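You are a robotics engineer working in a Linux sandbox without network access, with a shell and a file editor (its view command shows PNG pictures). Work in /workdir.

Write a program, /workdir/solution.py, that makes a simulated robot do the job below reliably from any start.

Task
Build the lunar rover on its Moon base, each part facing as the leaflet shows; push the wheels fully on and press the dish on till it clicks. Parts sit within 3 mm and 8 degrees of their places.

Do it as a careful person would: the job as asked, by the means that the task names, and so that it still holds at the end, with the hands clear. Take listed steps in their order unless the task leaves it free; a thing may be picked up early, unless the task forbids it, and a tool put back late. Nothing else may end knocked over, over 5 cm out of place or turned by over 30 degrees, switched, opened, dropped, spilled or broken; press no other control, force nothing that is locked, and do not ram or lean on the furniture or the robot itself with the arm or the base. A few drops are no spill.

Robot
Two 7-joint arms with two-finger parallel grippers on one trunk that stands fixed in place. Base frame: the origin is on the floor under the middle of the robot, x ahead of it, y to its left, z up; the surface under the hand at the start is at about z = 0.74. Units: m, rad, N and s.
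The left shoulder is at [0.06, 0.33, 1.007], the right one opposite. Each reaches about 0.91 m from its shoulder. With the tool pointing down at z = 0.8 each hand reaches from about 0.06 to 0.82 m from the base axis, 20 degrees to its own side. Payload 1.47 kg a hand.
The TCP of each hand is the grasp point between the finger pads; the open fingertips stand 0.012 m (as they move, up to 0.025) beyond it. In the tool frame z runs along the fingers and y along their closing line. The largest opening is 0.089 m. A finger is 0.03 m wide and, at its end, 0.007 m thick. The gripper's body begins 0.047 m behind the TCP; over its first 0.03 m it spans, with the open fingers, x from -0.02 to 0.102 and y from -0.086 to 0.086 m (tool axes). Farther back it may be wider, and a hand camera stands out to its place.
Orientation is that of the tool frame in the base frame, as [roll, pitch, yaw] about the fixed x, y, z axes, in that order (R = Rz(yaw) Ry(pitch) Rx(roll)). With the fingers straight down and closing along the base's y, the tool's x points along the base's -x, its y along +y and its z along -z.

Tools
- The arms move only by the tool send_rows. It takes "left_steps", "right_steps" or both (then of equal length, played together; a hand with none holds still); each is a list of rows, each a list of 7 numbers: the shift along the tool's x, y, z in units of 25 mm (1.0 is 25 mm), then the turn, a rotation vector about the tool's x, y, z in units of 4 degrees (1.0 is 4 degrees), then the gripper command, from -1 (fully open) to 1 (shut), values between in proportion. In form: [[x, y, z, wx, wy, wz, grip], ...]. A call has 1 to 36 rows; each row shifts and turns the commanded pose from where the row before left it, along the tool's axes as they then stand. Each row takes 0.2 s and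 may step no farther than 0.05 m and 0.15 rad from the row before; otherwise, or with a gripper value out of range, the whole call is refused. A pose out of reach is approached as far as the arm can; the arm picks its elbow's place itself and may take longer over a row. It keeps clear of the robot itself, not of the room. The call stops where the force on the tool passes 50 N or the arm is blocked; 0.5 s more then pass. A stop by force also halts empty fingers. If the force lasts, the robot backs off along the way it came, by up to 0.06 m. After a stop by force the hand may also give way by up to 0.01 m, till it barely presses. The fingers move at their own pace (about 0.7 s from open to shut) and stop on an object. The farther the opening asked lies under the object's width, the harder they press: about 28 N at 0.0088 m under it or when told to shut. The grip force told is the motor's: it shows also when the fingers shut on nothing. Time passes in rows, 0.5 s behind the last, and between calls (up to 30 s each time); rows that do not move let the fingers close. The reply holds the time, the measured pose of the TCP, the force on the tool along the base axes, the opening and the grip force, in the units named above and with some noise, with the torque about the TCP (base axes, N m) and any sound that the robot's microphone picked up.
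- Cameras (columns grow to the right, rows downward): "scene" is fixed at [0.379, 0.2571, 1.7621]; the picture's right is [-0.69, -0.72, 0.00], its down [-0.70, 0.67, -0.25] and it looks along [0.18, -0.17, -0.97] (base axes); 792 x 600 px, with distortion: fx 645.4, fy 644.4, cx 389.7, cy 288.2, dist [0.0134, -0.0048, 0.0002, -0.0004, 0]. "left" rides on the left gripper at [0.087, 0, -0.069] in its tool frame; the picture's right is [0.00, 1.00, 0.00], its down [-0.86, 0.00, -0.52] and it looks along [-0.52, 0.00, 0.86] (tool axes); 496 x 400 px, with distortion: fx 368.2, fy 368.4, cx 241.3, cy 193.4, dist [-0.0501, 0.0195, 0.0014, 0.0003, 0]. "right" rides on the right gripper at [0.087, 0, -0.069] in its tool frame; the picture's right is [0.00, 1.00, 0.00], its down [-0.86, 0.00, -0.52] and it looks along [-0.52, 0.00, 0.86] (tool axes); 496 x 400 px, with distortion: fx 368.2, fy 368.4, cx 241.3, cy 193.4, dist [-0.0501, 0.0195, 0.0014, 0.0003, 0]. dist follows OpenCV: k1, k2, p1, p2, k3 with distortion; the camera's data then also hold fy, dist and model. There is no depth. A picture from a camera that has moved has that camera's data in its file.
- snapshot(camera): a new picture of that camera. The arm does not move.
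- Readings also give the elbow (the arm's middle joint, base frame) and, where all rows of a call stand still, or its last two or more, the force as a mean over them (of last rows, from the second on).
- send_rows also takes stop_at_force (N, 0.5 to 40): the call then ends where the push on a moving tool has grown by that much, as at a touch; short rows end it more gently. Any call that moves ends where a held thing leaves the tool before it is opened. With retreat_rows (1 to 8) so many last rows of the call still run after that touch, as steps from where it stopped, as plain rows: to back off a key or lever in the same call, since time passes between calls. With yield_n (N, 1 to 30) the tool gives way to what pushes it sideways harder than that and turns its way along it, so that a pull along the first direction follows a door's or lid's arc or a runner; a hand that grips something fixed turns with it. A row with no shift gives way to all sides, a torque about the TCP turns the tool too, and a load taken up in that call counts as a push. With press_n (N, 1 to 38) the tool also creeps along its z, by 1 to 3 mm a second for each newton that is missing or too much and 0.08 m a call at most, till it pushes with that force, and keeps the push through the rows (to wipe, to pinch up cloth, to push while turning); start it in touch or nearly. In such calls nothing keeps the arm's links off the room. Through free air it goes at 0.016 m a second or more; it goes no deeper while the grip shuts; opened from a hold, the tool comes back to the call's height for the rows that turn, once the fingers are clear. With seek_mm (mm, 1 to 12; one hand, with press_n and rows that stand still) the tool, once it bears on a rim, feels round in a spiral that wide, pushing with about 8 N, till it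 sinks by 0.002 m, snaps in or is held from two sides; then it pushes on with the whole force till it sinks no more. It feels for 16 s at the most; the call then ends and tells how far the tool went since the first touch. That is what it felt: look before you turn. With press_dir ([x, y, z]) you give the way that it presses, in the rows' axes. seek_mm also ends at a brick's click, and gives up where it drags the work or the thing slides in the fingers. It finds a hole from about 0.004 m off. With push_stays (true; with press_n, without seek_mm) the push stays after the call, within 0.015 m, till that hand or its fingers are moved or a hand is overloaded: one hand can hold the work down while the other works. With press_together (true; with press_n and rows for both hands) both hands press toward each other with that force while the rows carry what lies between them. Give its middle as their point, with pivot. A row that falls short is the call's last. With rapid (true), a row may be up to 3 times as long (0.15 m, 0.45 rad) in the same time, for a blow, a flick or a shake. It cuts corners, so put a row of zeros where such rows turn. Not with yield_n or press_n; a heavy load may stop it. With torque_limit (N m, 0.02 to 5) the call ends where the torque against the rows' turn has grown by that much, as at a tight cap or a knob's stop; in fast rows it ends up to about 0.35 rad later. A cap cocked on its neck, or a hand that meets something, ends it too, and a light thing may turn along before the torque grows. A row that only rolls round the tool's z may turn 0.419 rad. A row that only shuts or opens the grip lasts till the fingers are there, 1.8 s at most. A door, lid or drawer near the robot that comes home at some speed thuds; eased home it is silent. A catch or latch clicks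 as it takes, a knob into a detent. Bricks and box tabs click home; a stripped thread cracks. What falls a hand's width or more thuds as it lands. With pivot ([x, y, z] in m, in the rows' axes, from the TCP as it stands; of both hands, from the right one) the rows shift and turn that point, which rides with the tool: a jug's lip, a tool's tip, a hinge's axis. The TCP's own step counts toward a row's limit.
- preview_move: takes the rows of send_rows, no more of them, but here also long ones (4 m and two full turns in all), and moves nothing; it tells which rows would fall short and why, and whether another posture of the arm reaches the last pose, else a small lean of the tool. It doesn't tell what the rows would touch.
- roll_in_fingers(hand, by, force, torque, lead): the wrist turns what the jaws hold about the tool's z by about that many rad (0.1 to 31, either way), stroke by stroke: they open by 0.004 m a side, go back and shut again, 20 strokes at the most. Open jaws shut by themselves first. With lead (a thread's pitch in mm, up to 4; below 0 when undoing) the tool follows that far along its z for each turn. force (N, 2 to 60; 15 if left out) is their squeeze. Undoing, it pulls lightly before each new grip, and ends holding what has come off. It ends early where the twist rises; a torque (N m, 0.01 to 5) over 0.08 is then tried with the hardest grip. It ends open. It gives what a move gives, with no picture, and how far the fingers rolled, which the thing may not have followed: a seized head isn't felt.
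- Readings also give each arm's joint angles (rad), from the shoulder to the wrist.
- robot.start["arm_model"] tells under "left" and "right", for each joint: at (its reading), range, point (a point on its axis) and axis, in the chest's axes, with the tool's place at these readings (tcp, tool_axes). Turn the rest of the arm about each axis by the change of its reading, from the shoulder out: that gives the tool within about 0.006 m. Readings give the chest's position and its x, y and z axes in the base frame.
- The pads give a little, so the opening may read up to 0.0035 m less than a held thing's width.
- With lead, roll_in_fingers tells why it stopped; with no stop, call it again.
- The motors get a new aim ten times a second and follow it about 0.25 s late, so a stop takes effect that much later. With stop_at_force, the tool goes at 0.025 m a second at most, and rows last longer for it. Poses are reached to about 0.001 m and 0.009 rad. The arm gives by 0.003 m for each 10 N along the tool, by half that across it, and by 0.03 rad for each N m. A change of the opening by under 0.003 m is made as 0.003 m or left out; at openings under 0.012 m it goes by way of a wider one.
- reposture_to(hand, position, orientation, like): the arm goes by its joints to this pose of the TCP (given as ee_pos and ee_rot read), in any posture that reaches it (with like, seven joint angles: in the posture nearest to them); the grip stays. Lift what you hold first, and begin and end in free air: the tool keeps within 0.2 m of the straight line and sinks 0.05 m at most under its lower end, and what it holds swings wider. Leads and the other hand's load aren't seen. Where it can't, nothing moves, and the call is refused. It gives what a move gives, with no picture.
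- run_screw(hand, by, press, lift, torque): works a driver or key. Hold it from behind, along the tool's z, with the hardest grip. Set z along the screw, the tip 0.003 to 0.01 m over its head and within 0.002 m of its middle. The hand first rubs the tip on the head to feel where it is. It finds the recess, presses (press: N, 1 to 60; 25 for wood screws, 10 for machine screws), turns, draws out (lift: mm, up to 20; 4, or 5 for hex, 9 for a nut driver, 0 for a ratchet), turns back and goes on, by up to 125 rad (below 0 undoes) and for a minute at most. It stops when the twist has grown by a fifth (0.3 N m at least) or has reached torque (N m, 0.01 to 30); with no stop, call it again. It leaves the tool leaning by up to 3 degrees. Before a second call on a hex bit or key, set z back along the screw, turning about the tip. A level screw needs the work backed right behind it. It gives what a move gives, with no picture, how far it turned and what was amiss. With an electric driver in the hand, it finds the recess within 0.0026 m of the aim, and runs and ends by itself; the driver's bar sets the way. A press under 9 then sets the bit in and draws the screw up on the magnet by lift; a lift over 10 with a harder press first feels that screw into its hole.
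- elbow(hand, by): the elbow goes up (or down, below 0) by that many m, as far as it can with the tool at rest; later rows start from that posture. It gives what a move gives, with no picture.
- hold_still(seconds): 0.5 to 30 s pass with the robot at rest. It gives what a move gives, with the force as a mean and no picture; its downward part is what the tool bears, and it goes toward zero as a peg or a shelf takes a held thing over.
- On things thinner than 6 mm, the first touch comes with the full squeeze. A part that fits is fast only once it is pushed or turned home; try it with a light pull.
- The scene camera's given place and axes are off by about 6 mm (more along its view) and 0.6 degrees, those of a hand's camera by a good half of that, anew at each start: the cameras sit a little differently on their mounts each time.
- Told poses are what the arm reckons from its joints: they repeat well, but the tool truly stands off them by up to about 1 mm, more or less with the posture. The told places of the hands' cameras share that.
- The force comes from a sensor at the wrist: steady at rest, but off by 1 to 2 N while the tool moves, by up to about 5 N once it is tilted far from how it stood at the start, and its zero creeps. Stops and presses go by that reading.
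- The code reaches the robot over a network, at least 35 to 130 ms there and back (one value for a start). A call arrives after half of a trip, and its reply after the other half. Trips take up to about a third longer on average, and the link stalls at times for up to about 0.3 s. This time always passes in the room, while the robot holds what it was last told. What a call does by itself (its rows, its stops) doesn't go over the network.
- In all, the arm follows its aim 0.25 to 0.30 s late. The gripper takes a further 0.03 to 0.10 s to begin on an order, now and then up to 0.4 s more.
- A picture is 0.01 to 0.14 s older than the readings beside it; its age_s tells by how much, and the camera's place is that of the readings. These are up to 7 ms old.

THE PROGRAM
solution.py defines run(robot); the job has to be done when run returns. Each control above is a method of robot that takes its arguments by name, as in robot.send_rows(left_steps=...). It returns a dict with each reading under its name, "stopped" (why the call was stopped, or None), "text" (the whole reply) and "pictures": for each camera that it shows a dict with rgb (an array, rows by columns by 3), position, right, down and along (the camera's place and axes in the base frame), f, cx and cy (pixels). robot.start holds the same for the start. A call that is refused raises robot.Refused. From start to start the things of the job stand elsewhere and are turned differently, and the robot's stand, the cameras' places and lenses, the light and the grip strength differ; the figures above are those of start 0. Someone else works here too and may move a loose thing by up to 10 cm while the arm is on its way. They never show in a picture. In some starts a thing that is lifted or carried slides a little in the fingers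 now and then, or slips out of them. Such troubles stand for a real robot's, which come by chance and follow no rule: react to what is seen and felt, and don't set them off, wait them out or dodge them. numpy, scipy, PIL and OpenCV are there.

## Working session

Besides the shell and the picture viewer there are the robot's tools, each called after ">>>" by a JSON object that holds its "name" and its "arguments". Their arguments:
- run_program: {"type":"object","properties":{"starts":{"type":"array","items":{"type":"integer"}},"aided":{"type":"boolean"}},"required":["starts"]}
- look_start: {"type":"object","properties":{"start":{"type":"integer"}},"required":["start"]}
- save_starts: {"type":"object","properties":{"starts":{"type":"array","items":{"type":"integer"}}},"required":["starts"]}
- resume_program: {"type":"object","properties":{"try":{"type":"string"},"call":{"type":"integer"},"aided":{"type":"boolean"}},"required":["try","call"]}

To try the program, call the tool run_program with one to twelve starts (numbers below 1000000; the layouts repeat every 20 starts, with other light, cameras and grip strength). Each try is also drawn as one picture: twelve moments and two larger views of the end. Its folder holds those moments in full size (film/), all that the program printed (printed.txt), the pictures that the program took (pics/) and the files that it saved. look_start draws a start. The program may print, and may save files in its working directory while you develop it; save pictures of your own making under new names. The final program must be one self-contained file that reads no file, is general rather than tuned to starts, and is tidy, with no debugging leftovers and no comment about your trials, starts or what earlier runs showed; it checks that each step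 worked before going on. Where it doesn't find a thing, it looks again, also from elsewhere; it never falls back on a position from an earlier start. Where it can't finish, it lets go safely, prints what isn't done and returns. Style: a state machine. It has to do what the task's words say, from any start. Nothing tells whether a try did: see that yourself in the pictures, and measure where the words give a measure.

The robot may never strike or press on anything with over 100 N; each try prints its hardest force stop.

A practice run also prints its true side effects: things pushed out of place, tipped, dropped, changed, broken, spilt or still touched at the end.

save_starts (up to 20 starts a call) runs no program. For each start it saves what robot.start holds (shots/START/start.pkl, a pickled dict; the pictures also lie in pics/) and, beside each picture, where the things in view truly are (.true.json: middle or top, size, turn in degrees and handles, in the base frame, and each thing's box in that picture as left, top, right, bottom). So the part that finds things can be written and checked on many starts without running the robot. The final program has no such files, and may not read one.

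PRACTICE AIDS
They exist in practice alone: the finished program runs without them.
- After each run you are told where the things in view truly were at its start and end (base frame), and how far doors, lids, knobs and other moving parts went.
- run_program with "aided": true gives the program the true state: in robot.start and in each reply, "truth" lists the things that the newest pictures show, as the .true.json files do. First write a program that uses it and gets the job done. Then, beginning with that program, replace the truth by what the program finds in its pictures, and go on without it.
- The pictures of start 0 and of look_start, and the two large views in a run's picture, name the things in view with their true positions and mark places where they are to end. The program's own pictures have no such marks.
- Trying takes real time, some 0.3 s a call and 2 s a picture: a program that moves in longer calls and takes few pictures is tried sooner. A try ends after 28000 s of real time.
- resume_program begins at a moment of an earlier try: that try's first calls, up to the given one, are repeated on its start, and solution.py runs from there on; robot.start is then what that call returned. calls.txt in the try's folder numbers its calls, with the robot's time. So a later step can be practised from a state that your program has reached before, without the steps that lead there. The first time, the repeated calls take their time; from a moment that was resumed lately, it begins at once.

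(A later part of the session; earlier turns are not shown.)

View /workdir/pics/m0.png

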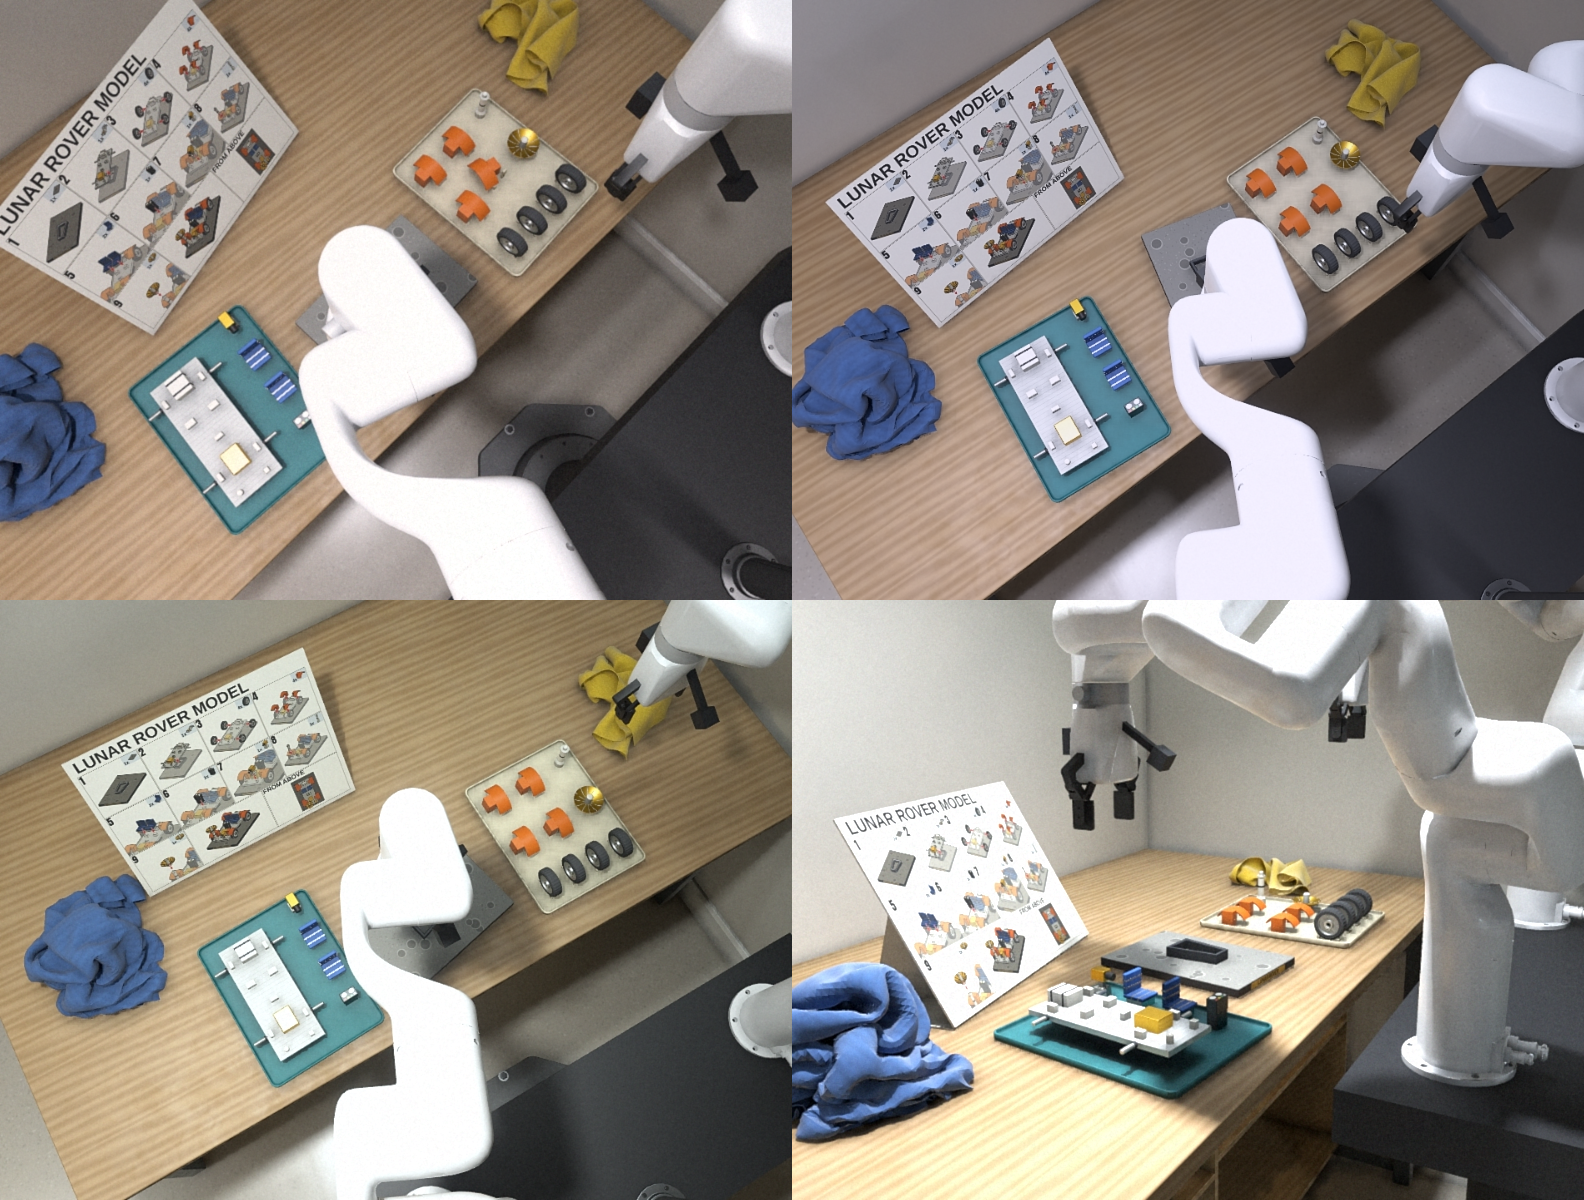

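View /workdir/pics/m2.png

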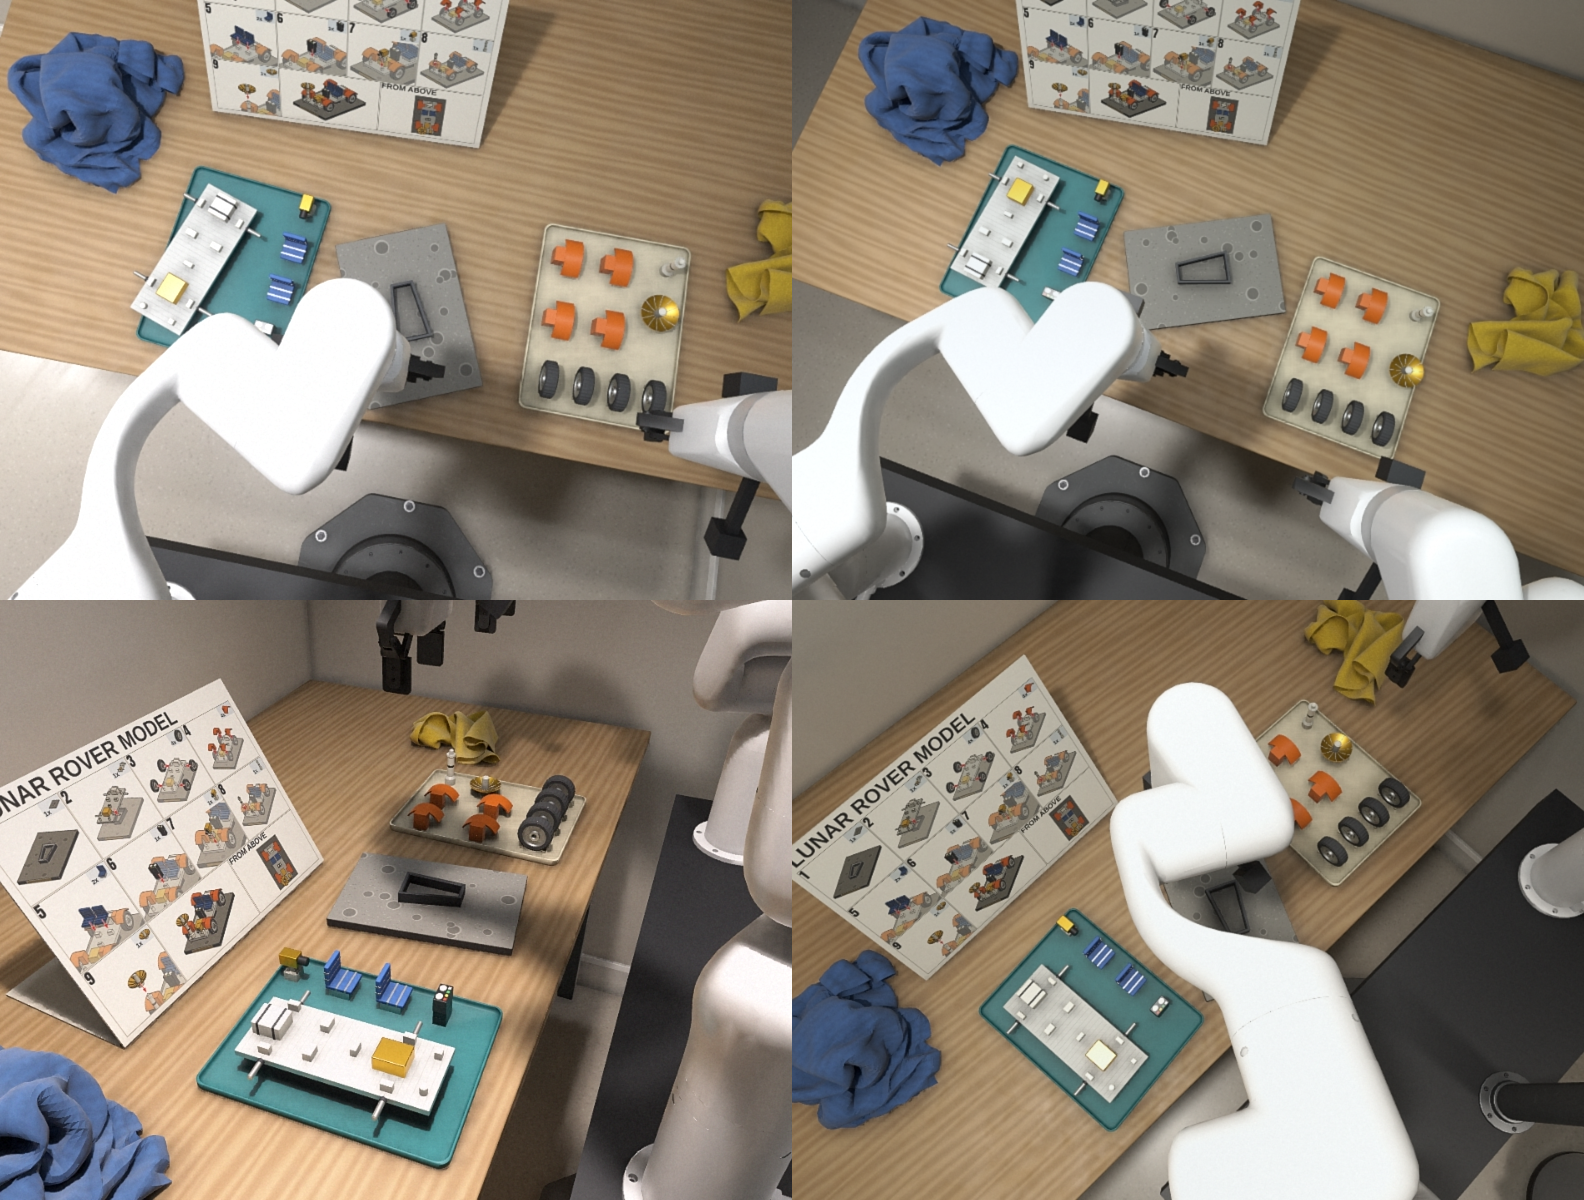

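```bash
cd /workdir; python3 -c "
import json,pickle
for i in range(20):
    t=json.load(open(f'shots/{i}/pics/000_scene.true.json'))
    d={}
    for c in ('scene','left','right'):
        t=json.load(open(f'shots/{i}/pics/000_{c}.true.json'))
        for th in t['things']:
            d[(th['name'],tuple(th['centre']))]=th
    ab={'moon base':'B','rover chassis':'C','rover wheel':'w','orange fender':'f','blue rover seat':'s','black console':'k','gold camera':'c','antenna mast':'m','gold dish antenna':'d'}
    print(i,' '.join(f\"{ab.get(th['name'],th['name'])}({th['centre'][0]*1000:.0f},{th['centre'][1]*1000:.0f},{th['yaw']:.0f})\" for th in sorted(d.values(),key=lambda t:t['name'])), set((th['name'][:8],tuple(th['size'])) for th in d.values() if th['name'] in ('rover chassis',)))
"
```

```text
0 m(690,-246,-86) k(505,323,-93) s(565,317,-93) s(630,313,-93) c(694,310,-93) d(595,-250,-86) B(555,104,-176) f(575,-103,-86) f(603,-170,80) f(670,-96,-86) f(675,-169,-86) C(583,428,-93) w(485,-106,-112) w(488,-156,-112) w(492,-206,-112) w(495,-256,-112) {('rover ch', (0.134, 0.215, 0.052))}
1 m(690,-293,-90) k(485,272,-96) s(545,263,-96) s(609,257,-96) c(674,250,-96) d(630,-304,-47) B(587,32,-105) f(585,-143,-90) f(585,-216,-90) f(680,-143,-90) f(680,-216,-90) C(568,374,-96) w(495,-140,-118) w(495,-190,-118) w(495,-240,-118) w(495,-290,-118) {('rover ch', (0.134, 0.215, 0.052))}
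2 m(640,-293,-90) k(444,265,-88) s(504,265,-88) s(569,267,-88) c(633,270,-88) d(545,-291,-90) B(503,70,13) f(535,-143,-90) f(535,-216,-90) f(630,-143,-90) f(630,-216,-90) C(512,377,-88) w(445,-140,-106) w(445,-190,-106) w(445,-240,-106) w(445,-290,-106) {('rover ch', (0.134, 0.215, 0.052))}
3 m(540,-193,-90) k(346,380,-96) s(405,371,-96) s(470,364,-96) c(534,358,-96) d(445,-191,-90) B(481,180,-96) f(435,-43,-90) f(435,-116,-90) f(530,-43,-90) f(530,-116,-90) C(429,481,-96) w(345,-40,-106) w(345,-90,-106) w(345,-140,-106) w(345,-190,-106) {('rover ch', (0.134, 0.215, 0.052))}
4 m(690,-293,-90) k(498,268,-90) s(558,264,-90) s(623,264,-90) c(687,264,-90) d(595,-291,-90) B(595,64,-102) f(585,-143,-90) f(585,-216,-90) f(680,-143,-90) f(680,-216,-90) C(571,376,-90) w(495,-140,-106) w(495,-190,-106) w(495,-240,-106) w(495,-290,-106) {('rover ch', (0.134, 0.215, 0.052))}
5 m(746,-247,-84) k(566,303,-78) s(625,313,-78) s(689,326,-78) c(752,340,-78) d(664,-265,153) B(670,124,79) f(627,-108,-84) f(634,-180,-84) f(721,-98,-84) f(728,-171,-84) C(614,425,-78) w(537,-114,-106) w(542,-164,-106) w(547,-213,-106) w(552,-263,-106) {('rover ch', (0.134, 0.215, 0.052))}
6 m(595,-402,-88) k(400,176,-91) s(460,171,-91) s(525,170,-91) c(589,168,-91) d(500,-404,-88) B(482,-15,105) f(484,-256,-88) f(487,-329,-88) f(579,-253,-88) f(569,-327,-38) C(475,283,-91) w(394,-257,-97) w(396,-307,-97) w(398,-357,-97) w(400,-407,-97) {('rover ch', (0.134, 0.215, 0.052))}
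7 m(690,-293,-90) k(525,265,-86) s(585,266,-86) s(650,270,-86) c(715,274,-86) d(617,-304,-113) B(630,64,62) f(585,-143,-90) f(585,-216,-90) f(680,-143,-90) f(680,-216,-90) C(591,378,-86) w(495,-140,-115) w(495,-190,-115) w(495,-240,-115) w(495,-290,-115) {('rover ch', (0.134, 0.215, 0.052))}
8 m(690,-293,-90) k(491,273,-95) s(550,265,-95) s(615,259,-95) c(679,253,-95) d(621,-286,-153) B(553,75,113) f(585,-143,-90) f(585,-216,-90) f(680,-143,-90) f(680,-216,-90) C(573,396,-109) w(495,-140,-112) w(495,-190,-112) w(495,-240,-112) w(495,-290,-112) {('rover ch', (0.134, 0.215, 0.052))}
9 m(690,-343,-90) k(512,226,-92) s(572,221,-92) s(637,218,-92) c(701,216,-92) d(596,-350,136) B(637,10,-152) f(585,-193,-90) f(585,-266,-90) f(680,-193,-90) f(680,-266,-90) C(597,342,83) w(495,-190,-108) w(495,-240,-108) w(495,-290,-108) w(495,-340,-108) {('rover ch', (0.134, 0.215, 0.052))}
10 m(540,-343,-90) k(347,207,-87) s(407,207,-87) s(472,210,-87) c(537,213,-87) d(470,-329,-173) B(441,4,-81) f(435,-193,-90) f(435,-266,-90) f(530,-193,-90) f(530,-266,-90) C(415,320,-87) w(345,-190,-111) w(345,-240,-111) w(345,-290,-111) w(345,-340,-111) {('rover ch', (0.134, 0.215, 0.052))}
11 m(540,-243,-90) k(355,283,-83) s(415,287,-83) s(480,294,-83) c(544,302,-83) d(470,-237,-18) B(393,96,-114) f(435,-93,-90) f(435,-166,-90) f(530,-93,-90) f(530,-166,-90) C(414,399,-83) w(345,-90,-112) w(345,-140,-112) w(345,-190,-112) w(345,-240,-112) {('rover ch', (0.134, 0.215, 0.052))}
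12 m(640,-343,-90) k(465,210,-90) s(525,207,-90) s(590,207,-90) c(654,207,-90) d(573,-342,-19) B(505,21,57) f(535,-193,-90) f(535,-266,-90) f(630,-193,-90) f(630,-266,-90) C(537,319,-90) w(445,-190,-114) w(445,-240,-114) w(445,-290,-114) w(445,-340,-114) {('rover ch', (0.134, 0.215, 0.052))}
13 m(640,-293,-90) k(448,250,-94) s(508,243,-94) s(572,238,-94) c(637,234,-94) d(537,-313,-112) B(520,39,-81) f(535,-143,-90) f(535,-216,-90) f(630,-143,-90) f(630,-216,-90) C(528,354,-94) w(445,-140,-107) w(445,-190,-107) w(445,-240,-107) w(445,-290,-107) {('rover ch', (0.134, 0.215, 0.052))}
14 m(639,-396,-88) k(482,139,-85) s(542,141,-85) s(606,147,-85) c(671,152,-85) d(544,-397,-88) B(527,-45,107) f(529,-249,-88) f(532,-322,-88) f(624,-246,-88) f(627,-319,-88) C(545,254,-85) w(439,-249,-104) w(441,-299,-104) w(443,-349,-104) w(444,-399,-104) {('rover ch', (0.134, 0.215, 0.052))}
15 m(631,-319,-95) k(475,235,-86) s(535,237,-86) s(599,242,-86) c(664,247,-86) d(537,-308,-95) B(525,37,-104) f(541,-160,-95) f(534,-232,-95) f(636,-169,-95) f(629,-241,-95) C(519,368,85) w(452,-148,-112) w(447,-198,-112) w(442,-248,-112) w(438,-298,-112) {('rover ch', (0.134, 0.215, 0.052))}
16 m(590,-393,-90) k(402,151,-92) s(462,145,-92) s(527,143,-92) c(592,140,-92) d(495,-391,-90) B(537,-41,-86) f(485,-243,-90) f(485,-316,-90) f(580,-243,-90) f(580,-316,-90) C(479,257,-92) w(395,-240,-106) w(395,-290,-106) w(395,-340,-106) w(395,-390,-106) {('rover ch', (0.134, 0.215, 0.052))}
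17 m(684,-358,-92) k(503,201,-81) s(563,207,-81) s(627,217,-81) c(691,226,-81) d(589,-352,-92) B(635,9,-64) f(585,-203,-92) f(582,-276,-92) f(680,-207,-92) f(677,-280,-92) C(559,320,-81) w(495,-197,-108) w(493,-247,-108) w(491,-297,-108) w(489,-347,-108) {('rover ch', (0.134, 0.215, 0.052))}
18 m(592,-294,-87) k(404,266,-87) s(464,266,-87) s(528,270,-87) c(593,274,-87) d(497,-297,-87) B(530,25,-78) f(480,-149,-87) f(484,-222,-87) f(575,-145,-87) f(570,-229,-2) C(469,379,-87) w(390,-151,-100) w(393,-200,-100) w(395,-250,-100) w(397,-300,-100) {('rover ch', (0.134, 0.215, 0.052))}
19 m(540,-293,-90) s(483,255,-83) cream rover tray(440,-215,-90) c(547,263,-83) d(461,-311,88) B(413,61,-110) f(435,-143,-90) f(435,-216,-90) f(530,-143,-90) f(530,-216,-90) C(418,360,-83) rover leaflet(796,246,-76) w(345,-140,-114) w(345,-190,-114) w(345,-240,-114) w(345,-290,-114) {('rover ch', (0.134, 0.215, 0.052))}
```

```bash
mkdir -p /workdir/dev && cd /workdir/dev && cat > xlib.py <<'EOF'
import numpy as np, pickle, time
from scipy.spatial.transform import Rotation as Rot
def Rz(a): return Rot.from_euler('z',a).as_matrix()
def Ry(a): return Rot.from_euler('y',a).as_matrix()
def Rx(a): return Rot.from_euler('x',a).as_matrix()
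D=np.pi/180
DOWN=np.diag([-1.,1.,-1.])
CAMP=np.array([0.087,0,-0.069])
CAMR=np.array([[0,1,0],[-0.8563,0,-0.5166],[-0.5166,0,0.8563]]).T
class X:
    def __init__(s,robot):
        s.r=robot; s.last=robot.start; s.grip={'left':-1,'right':-1}; s.log=[]
    def pose(s,h):
        return np.array(s.last[h+'_ee_pos']),Rot.from_euler('xyz',s.last[h+'_ee_rot']).as_matrix()
    def rows(s,h,p,R,step=0.04,ang=0.13,frm=None):
        p0,R0=frm or s.pose(h)
        rv=Rot.from_matrix(R0.T@R).as_rotvec()
        n=int(max(1,np.ceil(np.linalg.norm(p-p0)/step),np.ceil(np.linalg.norm(rv)/ang)))
        out=[]
        for i in range(n):
            Ri=R0@Rot.from_rotvec(rv*i/n).as_matrix()
            out.append(list(Ri.T@(p-p0)/n/0.025)+list(rv/n/(4*D))+[s.grip[h]])
        return [[float(v) for v in r] for r in out]
    def send(s,h,rows,**k):
        t=time.time()
        s.last=s.r.send_rows(**{h+'_steps':rows},**k)
        s.dt=time.time()-t
        return s.last
    def move(s,h,p,R,step=0.04,ang=0.13,**k):
        p=np.array(p,float)
        rows=s.rows(h,p,R,step,ang)
        for i in range(0,len(rows),36):
            s.send(h,rows[i:i+36],**k)
        q,Q=s.pose(h)
        print('move',h,np.round(p,4),'err mm',np.round((q-p)*1000,1),'deg',np.round(Rot.from_matrix(R.T@Q).as_rotvec()/D,2),'F',s.last[h+'_wrist_force'],'t',s.last['clock'],'stop',s.last['stopped'],'real %.1f'%s.dt,list(s.last['pictures']))
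    def setgrip(s,h,w):
        s.grip[h]=float(np.clip(1-2*w/0.0887,-1,1))
        s.send(h,[[0,0,0,0,0,0,s.grip[h]]])
        print('grip',h,w,s.last[h+'_opening'],s.last[h+'_finger_force'],s.last['clock'])
    def snap(s,cam,tag=''):
        t=time.time()
        r=s.r.snapshot(camera=cam)
        pic=dict(r['pictures'][cam]); pic['tag']=tag; pic['cam']=cam
        pic['reading']={k:v for k,v in s.last.items() if k!='pictures'}
        pic['snapreading']={k:v for k,v in r.items() if k!='pictures'}
        s.log.append(pic)
        print('snap',len(s.log)-1,cam,tag,'real %.1f'%(time.time()-t))
        return r
    def look(s,h,target,dist,yaw,pitch,**k):
        """camera looks at target from dist; yaw: heading of view; pitch: angle of view off straight down"""
        R=Rz(yaw*D)@Ry(-(pitch-31.1)*D)@DOWN
        al=R@CAMR[:,2]
        p=np.array(target)-al*dist-R@CAMP
        s.move(h,p,R,**k)
    def save(s,name='log.pkl'):
        pickle.dump(s.log,open(name,'wb'))
EOF
cat > e1.py <<'EOF'
def run(robot):
    x=X(robot)
    print([m for m in dir(robot) if not m.startswith('_')])
    print(robot.start.get('truth'))
    x.move('left',[0.45,0.25,1.0],DOWN)
    print(x.last['text']); print(x.last.keys())
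    r=x.snap('left'); print(r['text']); print(r.keys())
    # leaflet
    x.look('left',[0.80,0.246,0.86],0.42,14,60); x.snap('left','leaf')
    for dy in (-0.12,0,0.12):
        for z,dx in ((0.92,0.03),(0.80,-0.03)):
            x.look('left',np.array([0.80,0.246,z])+Rz(14*D)@[dx,dy,0],0.24,14,60,stop_at_force=None) if False else x.look('left',np.array([0.80,0.246,z])+Rz(14*D)@[dx,dy,0],0.25,14,60)
            x.snap('left','leaf')
    x.save()
EOF
cat xlib.py e1.py > ../solution.py; cat ../shots/19/pics/*.true.json | python3 -c "
import sys,re
print(re.findall(r'\{\"name\": \"rover leaflet\".*?\}',sys.stdin.read()))"
```

```text
['{"name": "rover leaflet", "centre": [0.796, 0.246, 0.873], "size": [0.42, 0.193, 0.265], "yaw": -76.0, "tilt": 0, "foot_top_z": [0.74, 1.005], "box": [166, 221, 505, 404]}', '{"name": "rover leaflet", "centre": [0.796, 0.246, 0.873], "size": [0.42, 0.193, 0.265], "yaw": -76.0, "tilt": 0, "foot_top_z": [0.74, 1.005], "box": [391, 277, 505, 387]}', '{"name": "rover leaflet", "centre": [0.796, 0.246, 0.873], "size": [0.42, 0.193, 0.265], "yaw": -76.0, "tilt": 0, "foot_top_z": [0.74, 1.005], "box": [-26, 1, 261, 351]}']
```

>>> {"name": "run_program", "arguments": {"starts": [19], "aided": true}}

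```text
start 19: the program ran to its end; ended at 14 s after 16 calls; force stops 0; side effects: none; picture: runs/002_start19/film.png
truly, at the start (base frame, m): moon base middle [0.413, 0.061, 0.756], turned -110.0 degrees; rover chassis middle [0.418, 0.36, 0.77], turned -83.0 degrees; rover wheel middle [0.345, -0.14, 0.77], turned -114.0 degrees; orange fender middle [0.435, -0.143, 0.758], turned -90.0 degrees; rover wheel middle [0.345, -0.19, 0.77], turned -114.0 degrees; orange fender middle [0.435, -0.216, 0.758], turned -90.0 degrees; rover wheel middle [0.345, -0.24, 0.77], turned -114.0 degrees; orange fender middle [0.53, -0.143, 0.758], turned -90.0 degrees; rover wheel middle [0.345, -0.29, 0.77], turned -114.0 degrees; orange fender middle [0.53, -0.216, 0.758], turned -90.0 degrees; blue rover seat middle [0.483, 0.255, 0.767], turned -83.0 degrees; gold camera middle [0.547, 0.263, 0.763], turned -83.0 degrees; antenna mast middle [0.54, -0.293, 0.777], turned -90.0 degrees; gold dish antenna middle [0.461, -0.311, 0.761], turned 88.0 degrees; cream rover tray middle [0.44, -0.215, 0.755], turned -90.0 degrees; rover leaflet middle [0.796, 0.246, 0.873], turned -76.0 degrees
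truly, at the end (base frame, m): moon base middle [0.413, 0.061, 0.756], turned -110.0 degrees; rover chassis middle [0.418, 0.36, 0.77], turned -83.0 degrees; rover wheel middle [0.345, -0.14, 0.77], turned -114.0 degrees; orange fender middle [0.435, -0.143, 0.758], turned -90.0 degrees; rover wheel middle [0.345, -0.19, 0.77], turned -114.0 degrees; orange fender middle [0.435, -0.216, 0.758], turned -90.0 degrees; rover wheel middle [0.345, -0.24, 0.77], turned -114.0 degrees; orange fender middle [0.53, -0.143, 0.758], turned -90.0 degrees; rover wheel middle [0.345, -0.29, 0.77], turned -114.0 degrees; orange fender middle [0.53, -0.216, 0.758], turned -90.0 degrees; blue rover seat middle [0.418, 0.248, 0.767], turned -83.0 degrees; blue rover seat middle [0.483, 0.255, 0.767], turned -83.0 degrees; black console middle [0.358, 0.243, 0.764], turned -83.0 degrees; gold camera middle [0.547, 0.263, 0.763], turned -83.0 degrees; antenna mast middle [0.54, -0.293, 0.777], turned -90.0 degrees; gold dish antenna middle [0.461, -0.311, 0.761], turned 88.0 degrees
 left [0.45 0.25 1.  ] err mm [-0.5 -0.2 -0.6] deg [ 0.09 -0.06 -0.02] F [0.4, -0.1, -0.1] t 1.6 stop None real 1.0 []
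clock: 1.6
left_ee_pos: [0.4495, 0.2498, 0.9994]
left_ee_rot: [-3.14, 0.001, 3.142]
left_wrist_force: [0.4, -0.1, -0.1]
left_wrist_torque: [0.02, 0.05, 0.0]
left_opening: 0.0887
left_finger_force: 0.0
left_joint angles: [-0.058, -0.269, 0.236, 2.218, 0.068, 1.185, -2.997]
left_elbow: [0.0319, 0.316, 1.303]
right_ee_pos: [0.4091, -0.2166, 1.0722]
right_ee_rot: [3.141, 0.0, 3.141]
right_wrist_force: [-0.3, 0.7, -0.4]
right_wrist_torque: [-0.1, -0.04, 0.0]
right_opening: 0.0887
right_finger_force: 0.0
right_joint angles: [1.368, -0.6, -0.78, 2.093, -0.41, 1.506, -2.429]
right_elbow: [0.069, -0.4691, 1.27]
left joints allow a turn about the tool's z of: [0.0, -6.283]
chest position: [0.0, -0.0001, 1.007]
chest axes: [[1.0, 0.0001, 0.0], [-0.0001, 1.0, 0.0], [0.0, 0.0, 1.0]]
dict_keys(['stopped', 'text', 'clock', 'left_ee_pos', 'left_ee_rot', 'left_wrist_force', 'left_wrist_torque', 'left_opening', 'left_finger_force', 'left_joint angles', 'left_elbow', 'right_ee_pos', 'right_ee_rot', 'right_wrist_force', 'right_wrist_torque', 'right_opening', 'right_finger_force', 'right_joint angles', 'right_elbow', "left joints allow a turn about the tool's z of", 'chest position', 'chest axes', 'truth', 'pictures'])
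snap 0 left  real 0.5
taken
dict_keys(['stopped', 'text', 'taken', 'truth', 'pictures'])
move left [0.5533 0.1845 1.0516] err mm [0.7 0.  0.3] deg [-0.3   0.31 -0.16] F [0.5, 0.0, 0.2] t 3.2 stop None real 0.9 []
snap 1 left leaf real 0.4
move left [0.7543 0.1109 1.0266] err mm [ 0.1 -0.9  2.4] deg [-0.07 -0.32  0.24] F [0.5, -0.3, 0.2] t 5.8 stop None real 1.4 []
snap 2 left leaf real 0.7
move left [0.6961 0.0964 0.9066] err mm [ 0.2 -0.9 -0.6] deg [ 0.31  0.02 -0.01] F [0.4, -0.1, 0.5] t 8.1 stop None real 1.2 []
snap 3 left leaf real 0.4
move left [0.7253 0.2274 1.0266] err mm [-0.2  0.4 -0.6] deg [ 0.31  0.02 -0.01] F [0.7, 0.0, -0.1] t 9.8 stop None real 0.9 []
snap 4 left leaf real 0.4
move left [0.6671 0.2129 0.9066] err mm [ 0.1 -0.4  0.4] deg [-0.1   0.08 -0.01] F [0.6, 0.0, 0.7] t 11.3 stop None real 0.8 []
snap 5 left leaf real 0.7
move left [0.6962 0.3438 1.0266] err mm [-0.1 -0.5 -0.1] deg [-0.07  0.19  0.04] F [0.7, -0.4, -0.2] t 12.9 stop None real 0.9 []
snap 6 left leaf real 0.4
move left [0.638  0.3293 0.9066] err mm [0.2 1.6 0.4] deg [-0.38 -0.09 -0.11] F [0.4, 0.4, -0.1] t 14.3 stop None real 0.8 []
snap 7 left leaf real 0.4
```

```bash
cd /workdir; ls -R runs/002_start19 | head -50; cat runs/002_start19/calls.txt | head; head -c 1200 runs/002_start19/printed.txt; cat > dev/mont.py <<'EOF'
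import sys,pickle,numpy as np,cv2
def mont(ims,cols,out,scale=1.0):
    ims=[cv2.resize(i,None,fx=scale,fy=scale,interpolation=cv2.INTER_CUBIC if scale>1 else cv2.INTER_AREA) if scale!=1 else i for i in ims]
    h=max(i.shape[0] for i in ims); w=max(i.shape[1] for i in ims)
    rows=(len(ims)+cols-1)//cols
    W=np.zeros((rows*h,cols*w,3),np.uint8)
    for k,i in enumerate(ims):
        W[(k//cols)*h:(k//cols)*h+i.shape[0],(k%cols)*w:(k%cols)*w+i.shape[1]]=i
    cv2.imwrite(out,W[:,:,::-1])
if __name__=='__main__':
    L=pickle.load(open(sys.argv[1],'rb'))
    idx=eval(sys.argv[2])
    ims=[]
    for i in idx:
        im=np.ascontiguousarray(L[i]['rgb']).copy()
        cv2.putText(im,str(i),(5,18),0,0.6,(255,0,255),2)
        ims.append(im)
    mont(ims,int(sys.argv[3]),'/workdir/pics/m.png',float(sys.argv[4]) if len(sys.argv)>4 else 1)
EOF
python3 dev/mont.py runs/002_start19/log.pkl "[2,4,6,3,5,7]" 3 1.3
```

```text
runs/002_start19:
calls.txt
film
film.png
log.pkl
pics
printed.txt
solution.py

runs/002_start19/film:
00_0s.png
01_0s.png
02_6s.png
03_6s.png
04_6s.png
05_6s.png
06_11s.png
07_11s.png
08_11s.png
09_11s.png
10_14s.png
11_14s.png

runs/002_start19/pics:
000_left.json
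000_left.png
000_right.json
000_right.png
000_scene.json
000_scene.png
002_left.json
002_left.png
004_left.json
004_left.png
007_left.json
007_left.png
009_left.json
009_left.png
011_left.json
011_left.png
014_left.json
014_left.png
016_left.json
016_left.png
018_left.json
018_left.png
1 1.6 s send_rows
2 1.6 s snapshot
3 3.2 s send_rows
4 3.3 s snapshot
5 5.8 s send_rows
6 5.9 s snapshot
7 8.1 s send_rows
8 8.1 s snapshot
9 9.8 s send_rows
10 9.9 s snapshot
['Refused', 'start']
[{'name': 'moon base', 'centre': [0.413, 0.061, 0.756], 'size': [0.17, 0.25, 0.032], 'yaw': -110.0, 'tilt': 0, 'foot_top_z': [0.74, 0.772]}, {'name': 'rover chassis', 'centre': [0.418, 0.36, 0.77], 'size': [0.134, 0.215, 0.052], 'yaw': -83.0, 'tilt': 0, 'foot_top_z': [0.744, 0.796]}, {'name': 'rover wheel', 'centre': [0.345, -0.14, 0.77], 'size': [0.053, 0.053, 0.018], 'yaw': -114.0, 'tilt': 90, 'foot_top_z': [0.744, 0.797]}, {'name': 'orange fender', 'centre': [0.435, -0.143, 0.758], 'size': [0.04, 0.056, 0.028], 'yaw': -90.0, 'tilt': 0, 'foot_top_z': [0.744, 0.773]}, {'name': 'rover wheel', 'centre': [0.345, -0.19, 0.77], 'size': [0.053, 0.053, 0.018], 'yaw': -114.0, 'tilt': 90, 'foot_top_z': [0.744, 0.797]}, {'name': 'orange fender', 'centre': [0.435, -0.216, 0.758], 'size': [0.04, 0.056, 0.028], 'yaw': -90.0, 'tilt': 0, 'foot_top_z': [0.744, 0.773]}, {'name': 'rover wheel', 'centre': [0.345, -0.24, 0.77], 'size': [0.053, 0.053, 0.018], 'yaw': -114.0, 'tilt': 90, 'foot_top_z': [0.744, 0.797]}, {'name': 'orange fender', 'centre': [0.53, -0.143, 0.758], 'size': [0.04, 0.056, 0.028], 'yaw': -90.0, 'tilt': 0, 'foot_top_z': [0.744, 0.773]}, {'name': 'rover wheel'
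```

View /workdir/pics/m.png

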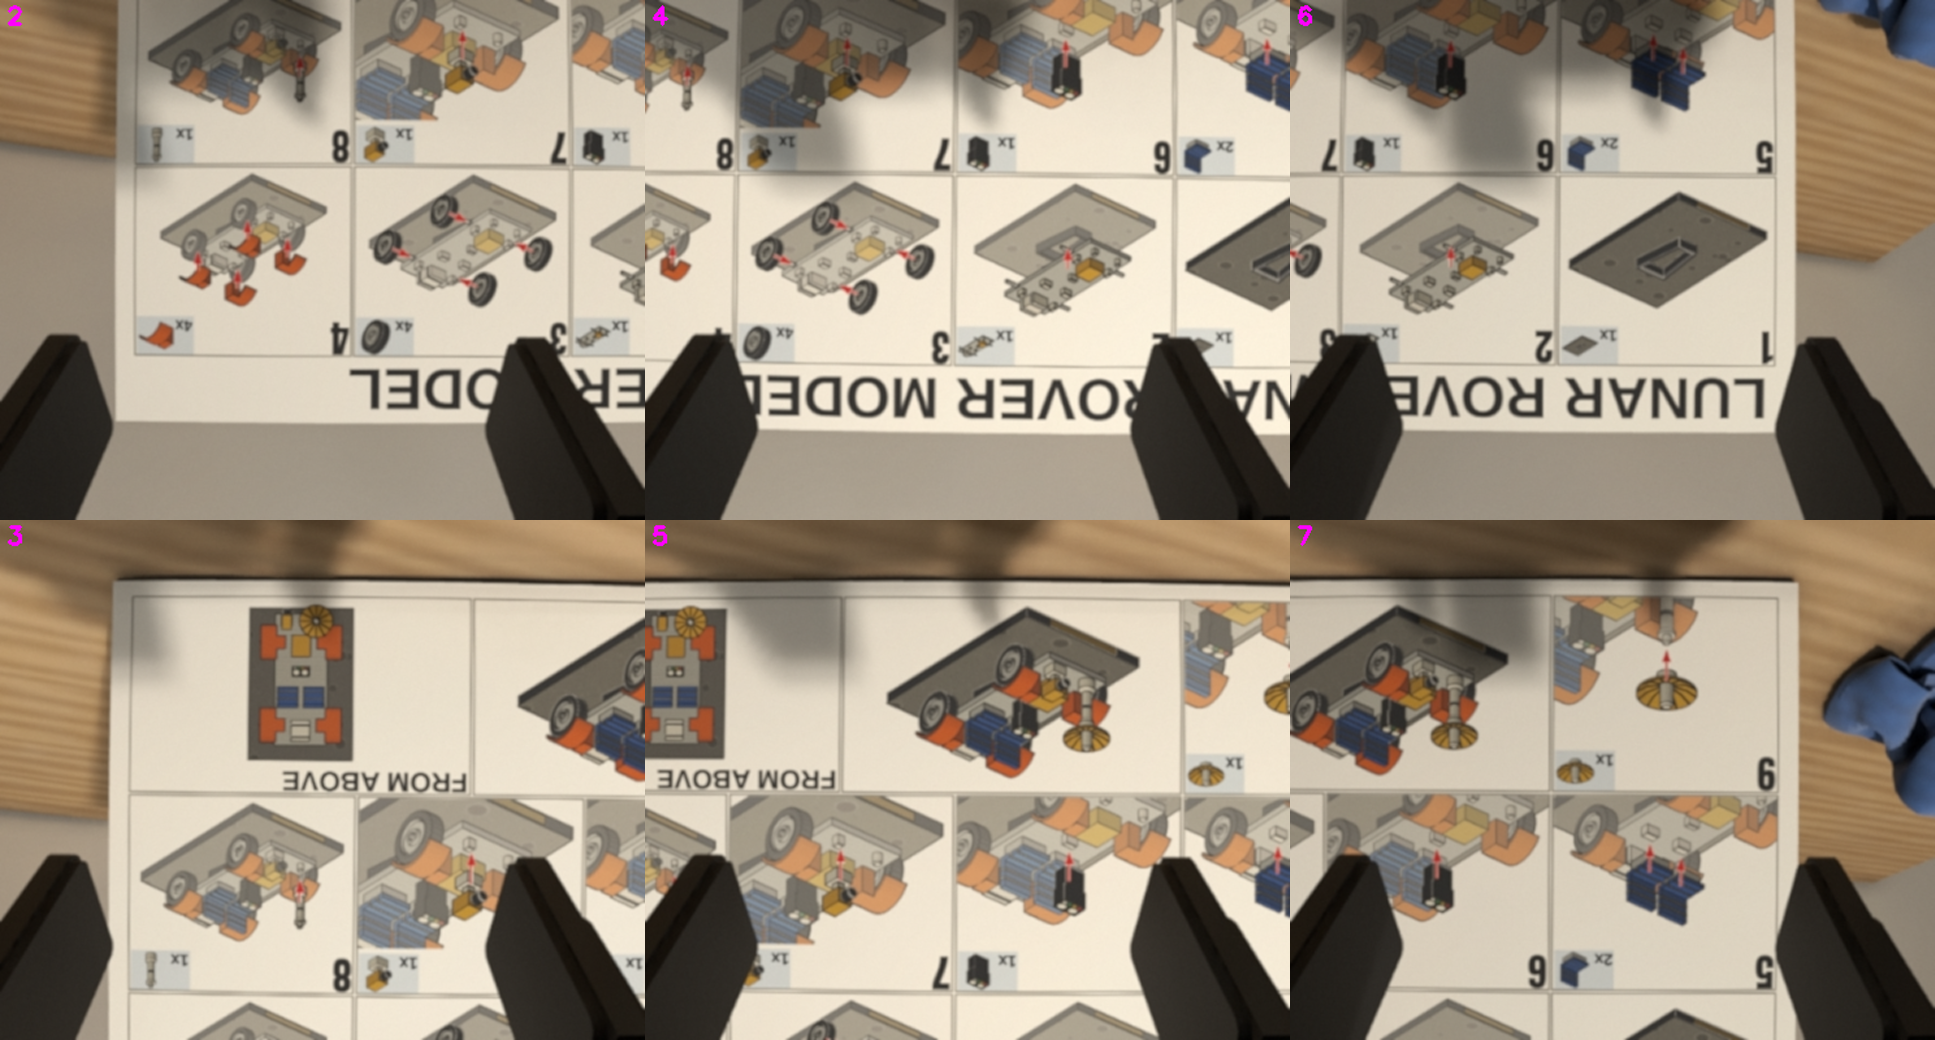

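```bash
cd /workdir; python3 -c "
import pickle,cv2,numpy as np,sys
sys.path.insert(0,'dev')
from mont import mont
ims=[]
for i in range(20):
    s=pickle.load(open(f'shots/{i}/start.pkl','rb'))
    o=[]
    for c in ('left','right'):
        p=s['pictures'][c]
        g=cv2.cvtColor(p['rgb'],cv2.COLOR_RGB2GRAY).astype(np.float32)
        g1=cv2.GaussianBlur(g,(0,0),0.6); g2=cv2.GaussianBlur(g,(0,0),2)
        m=lambda a:np.hypot(cv2.Sobel(a,cv2.CV_32F,1,0),cv2.Sobel(a,cv2.CV_32F,0,1))
        noise=np.median(np.abs(cv2.Laplacian(g,cv2.CV_32F)))
        o.append('%s sharp %.2f noise %.1f mean %s f %.0f c %.0f %.0f k1 %.3f %s'%(c,np.percentile(m(g1),99.7)/np.percentile(m(g2),99.7),noise,p['rgb'].mean((0,1)).round(),p['f'],p['cx'],p['cy'],p['dist'][0],p['rgb'].shape[:2]))
    print(i,' | '.join(o))
    ims.append(s['pictures']['left']['rgb'][::-1,::-1])
mont(ims,5,'pics/m.png',0.7)
"
```

```text
0 left sharp 2.02 noise 3.0 mean [134. 133. 125.] f 368 c 241 193 k1 -0.050 (400, 496) | right sharp 2.14 noise 4.0 mean [155. 136. 113.] f 368 c 241 193 k1 -0.050 (400, 496)
1 left sharp 2.15 noise 5.0 mean [132. 126. 114.] f 368 c 241 193 k1 -0.050 (400, 496) | right sharp 2.03 noise 3.0 mean [153. 136. 113.] f 368 c 241 193 k1 -0.050 (400, 496)
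2 left sharp 1.97 noise 4.0 mean [138. 130. 111.] f 368 c 241 193 k1 -0.050 (400, 496) | right sharp 1.82 noise 2.0 mean [151. 130.  93.] f 368 c 241 193 k1 -0.050 (400, 496)
3 left sharp 1.71 noise 4.0 mean [127. 119. 105.] f 368 c 241 193 k1 -0.050 (400, 496) | right sharp 1.97 noise 5.0 mean [171. 149. 114.] f 368 c 241 193 k1 -0.050 (400, 496)
4 left sharp 1.68 noise 2.0 mean [157. 138. 117.] f 368 c 241 193 k1 -0.050 (400, 496) | right sharp 1.91 noise 4.0 mean [154. 132. 103.] f 368 c 241 193 k1 -0.050 (400, 496)
5 left sharp 2.00 noise 3.0 mean [138. 123.  98.] f 368 c 241 193 k1 -0.050 (400, 496) | right sharp 2.11 noise 5.0 mean [138. 114.  81.] f 368 c 241 193 k1 -0.050 (400, 496)
6 left sharp 1.94 noise 6.0 mean [150. 144. 124.] f 368 c 241 193 k1 -0.050 (400, 496) | right sharp 1.76 noise 4.0 mean [140. 123.  90.] f 368 c 241 193 k1 -0.050 (400, 496)
7 left sharp 1.95 noise 3.0 mean [168. 148. 118.] f 368 c 241 193 k1 -0.050 (400, 496) | right sharp 1.96 noise 5.0 mean [173. 147. 112.] f 368 c 241 193 k1 -0.050 (400, 496)
8 left sharp 2.32 noise 3.0 mean [164. 154. 134.] f 368 c 241 193 k1 -0.050 (400, 496) | right sharp 1.90 noise 4.0 mean [171. 155. 126.] f 368 c 241 193 k1 -0.050 (400, 496)
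9 left sharp 1.90 noise 3.0 mean [143. 134. 115.] f 368 c 241 193 k1 -0.050 (400, 496) | right sharp 1.68 noise 3.0 mean [141. 119.  92.] f 368 c 241 193 k1 -0.050 (400, 496)
10 left sharp 2.00 noise 6.0 mean [135. 124. 109.] f 368 c 241 193 k1 -0.050 (400, 496) | right sharp 2.08 noise 5.0 mean [128. 111.  83.] f 368 c 241 193 k1 -0.050 (400, 496)
11 left sharp 1.88 noise 3.0 mean [137. 123. 104.] f 368 c 241 193 k1 -0.050 (400, 496) | right sharp 1.94 noise 4.0 mean [138. 113.  80.] f 368 c 241 193 k1 -0.050 (400, 496)
12 left sharp 2.21 noise 3.0 mean [138. 138. 125.] f 368 c 241 193 k1 -0.050 (400, 496) | right sharp 2.18 noise 4.0 mean [140. 119.  89.] f 368 c 241 193 k1 -0.050 (400, 496)
13 left sharp 1.95 noise 3.0 mean [165. 151. 126.] f 368 c 241 193 k1 -0.050 (400, 496) | right sharp 1.76 noise 4.0 mean [187. 156. 111.] f 368 c 241 193 k1 -0.050 (400, 496)
14 left sharp 1.75 noise 3.0 mean [129. 111.  92.] f 368 c 241 193 k1 -0.050 (400, 496) | right sharp 1.96 noise 3.0 mean [145. 116.  81.] f 368 c 241 193 k1 -0.050 (400, 496)
15 left sharp 1.83 noise 3.0 mean [181. 170. 141.] f 368 c 241 193 k1 -0.050 (400, 496) | right sharp 1.97 noise 4.0 mean [179. 155. 115.] f 368 c 241 193 k1 -0.050 (400, 496)
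16 left sharp 2.05 noise 4.0 mean [155. 144. 121.] f 368 c 241 193 k1 -0.050 (400, 496) | right sharp 1.90 noise 3.0 mean [158. 133.  99.] f 368 c 241 193 k1 -0.050 (400, 496)
17 left sharp 1.95 noise 6.0 mean [157. 144. 120.] f 368 c 241 193 k1 -0.050 (400, 496) | right sharp 1.87 noise 4.0 mean [137. 114.  85.] f 368 c 241 193 k1 -0.050 (400, 496)
18 left sharp 1.96 noise 3.0 mean [150. 137. 112.] f 368 c 241 193 k1 -0.050 (400, 496) | right sharp 2.14 noise 3.0 mean [146. 126.  94.] f 368 c 241 193 k1 -0.050 (400, 496)
19 left sharp 1.62 noise 2.0 mean [164. 147. 121.] f 368 c 241 193 k1 -0.050 (400, 496) | right sharp 1.73 noise 6.0 mean [177. 150. 111.] f 368 c 241 193 k1 -0.050 (400, 496)
```

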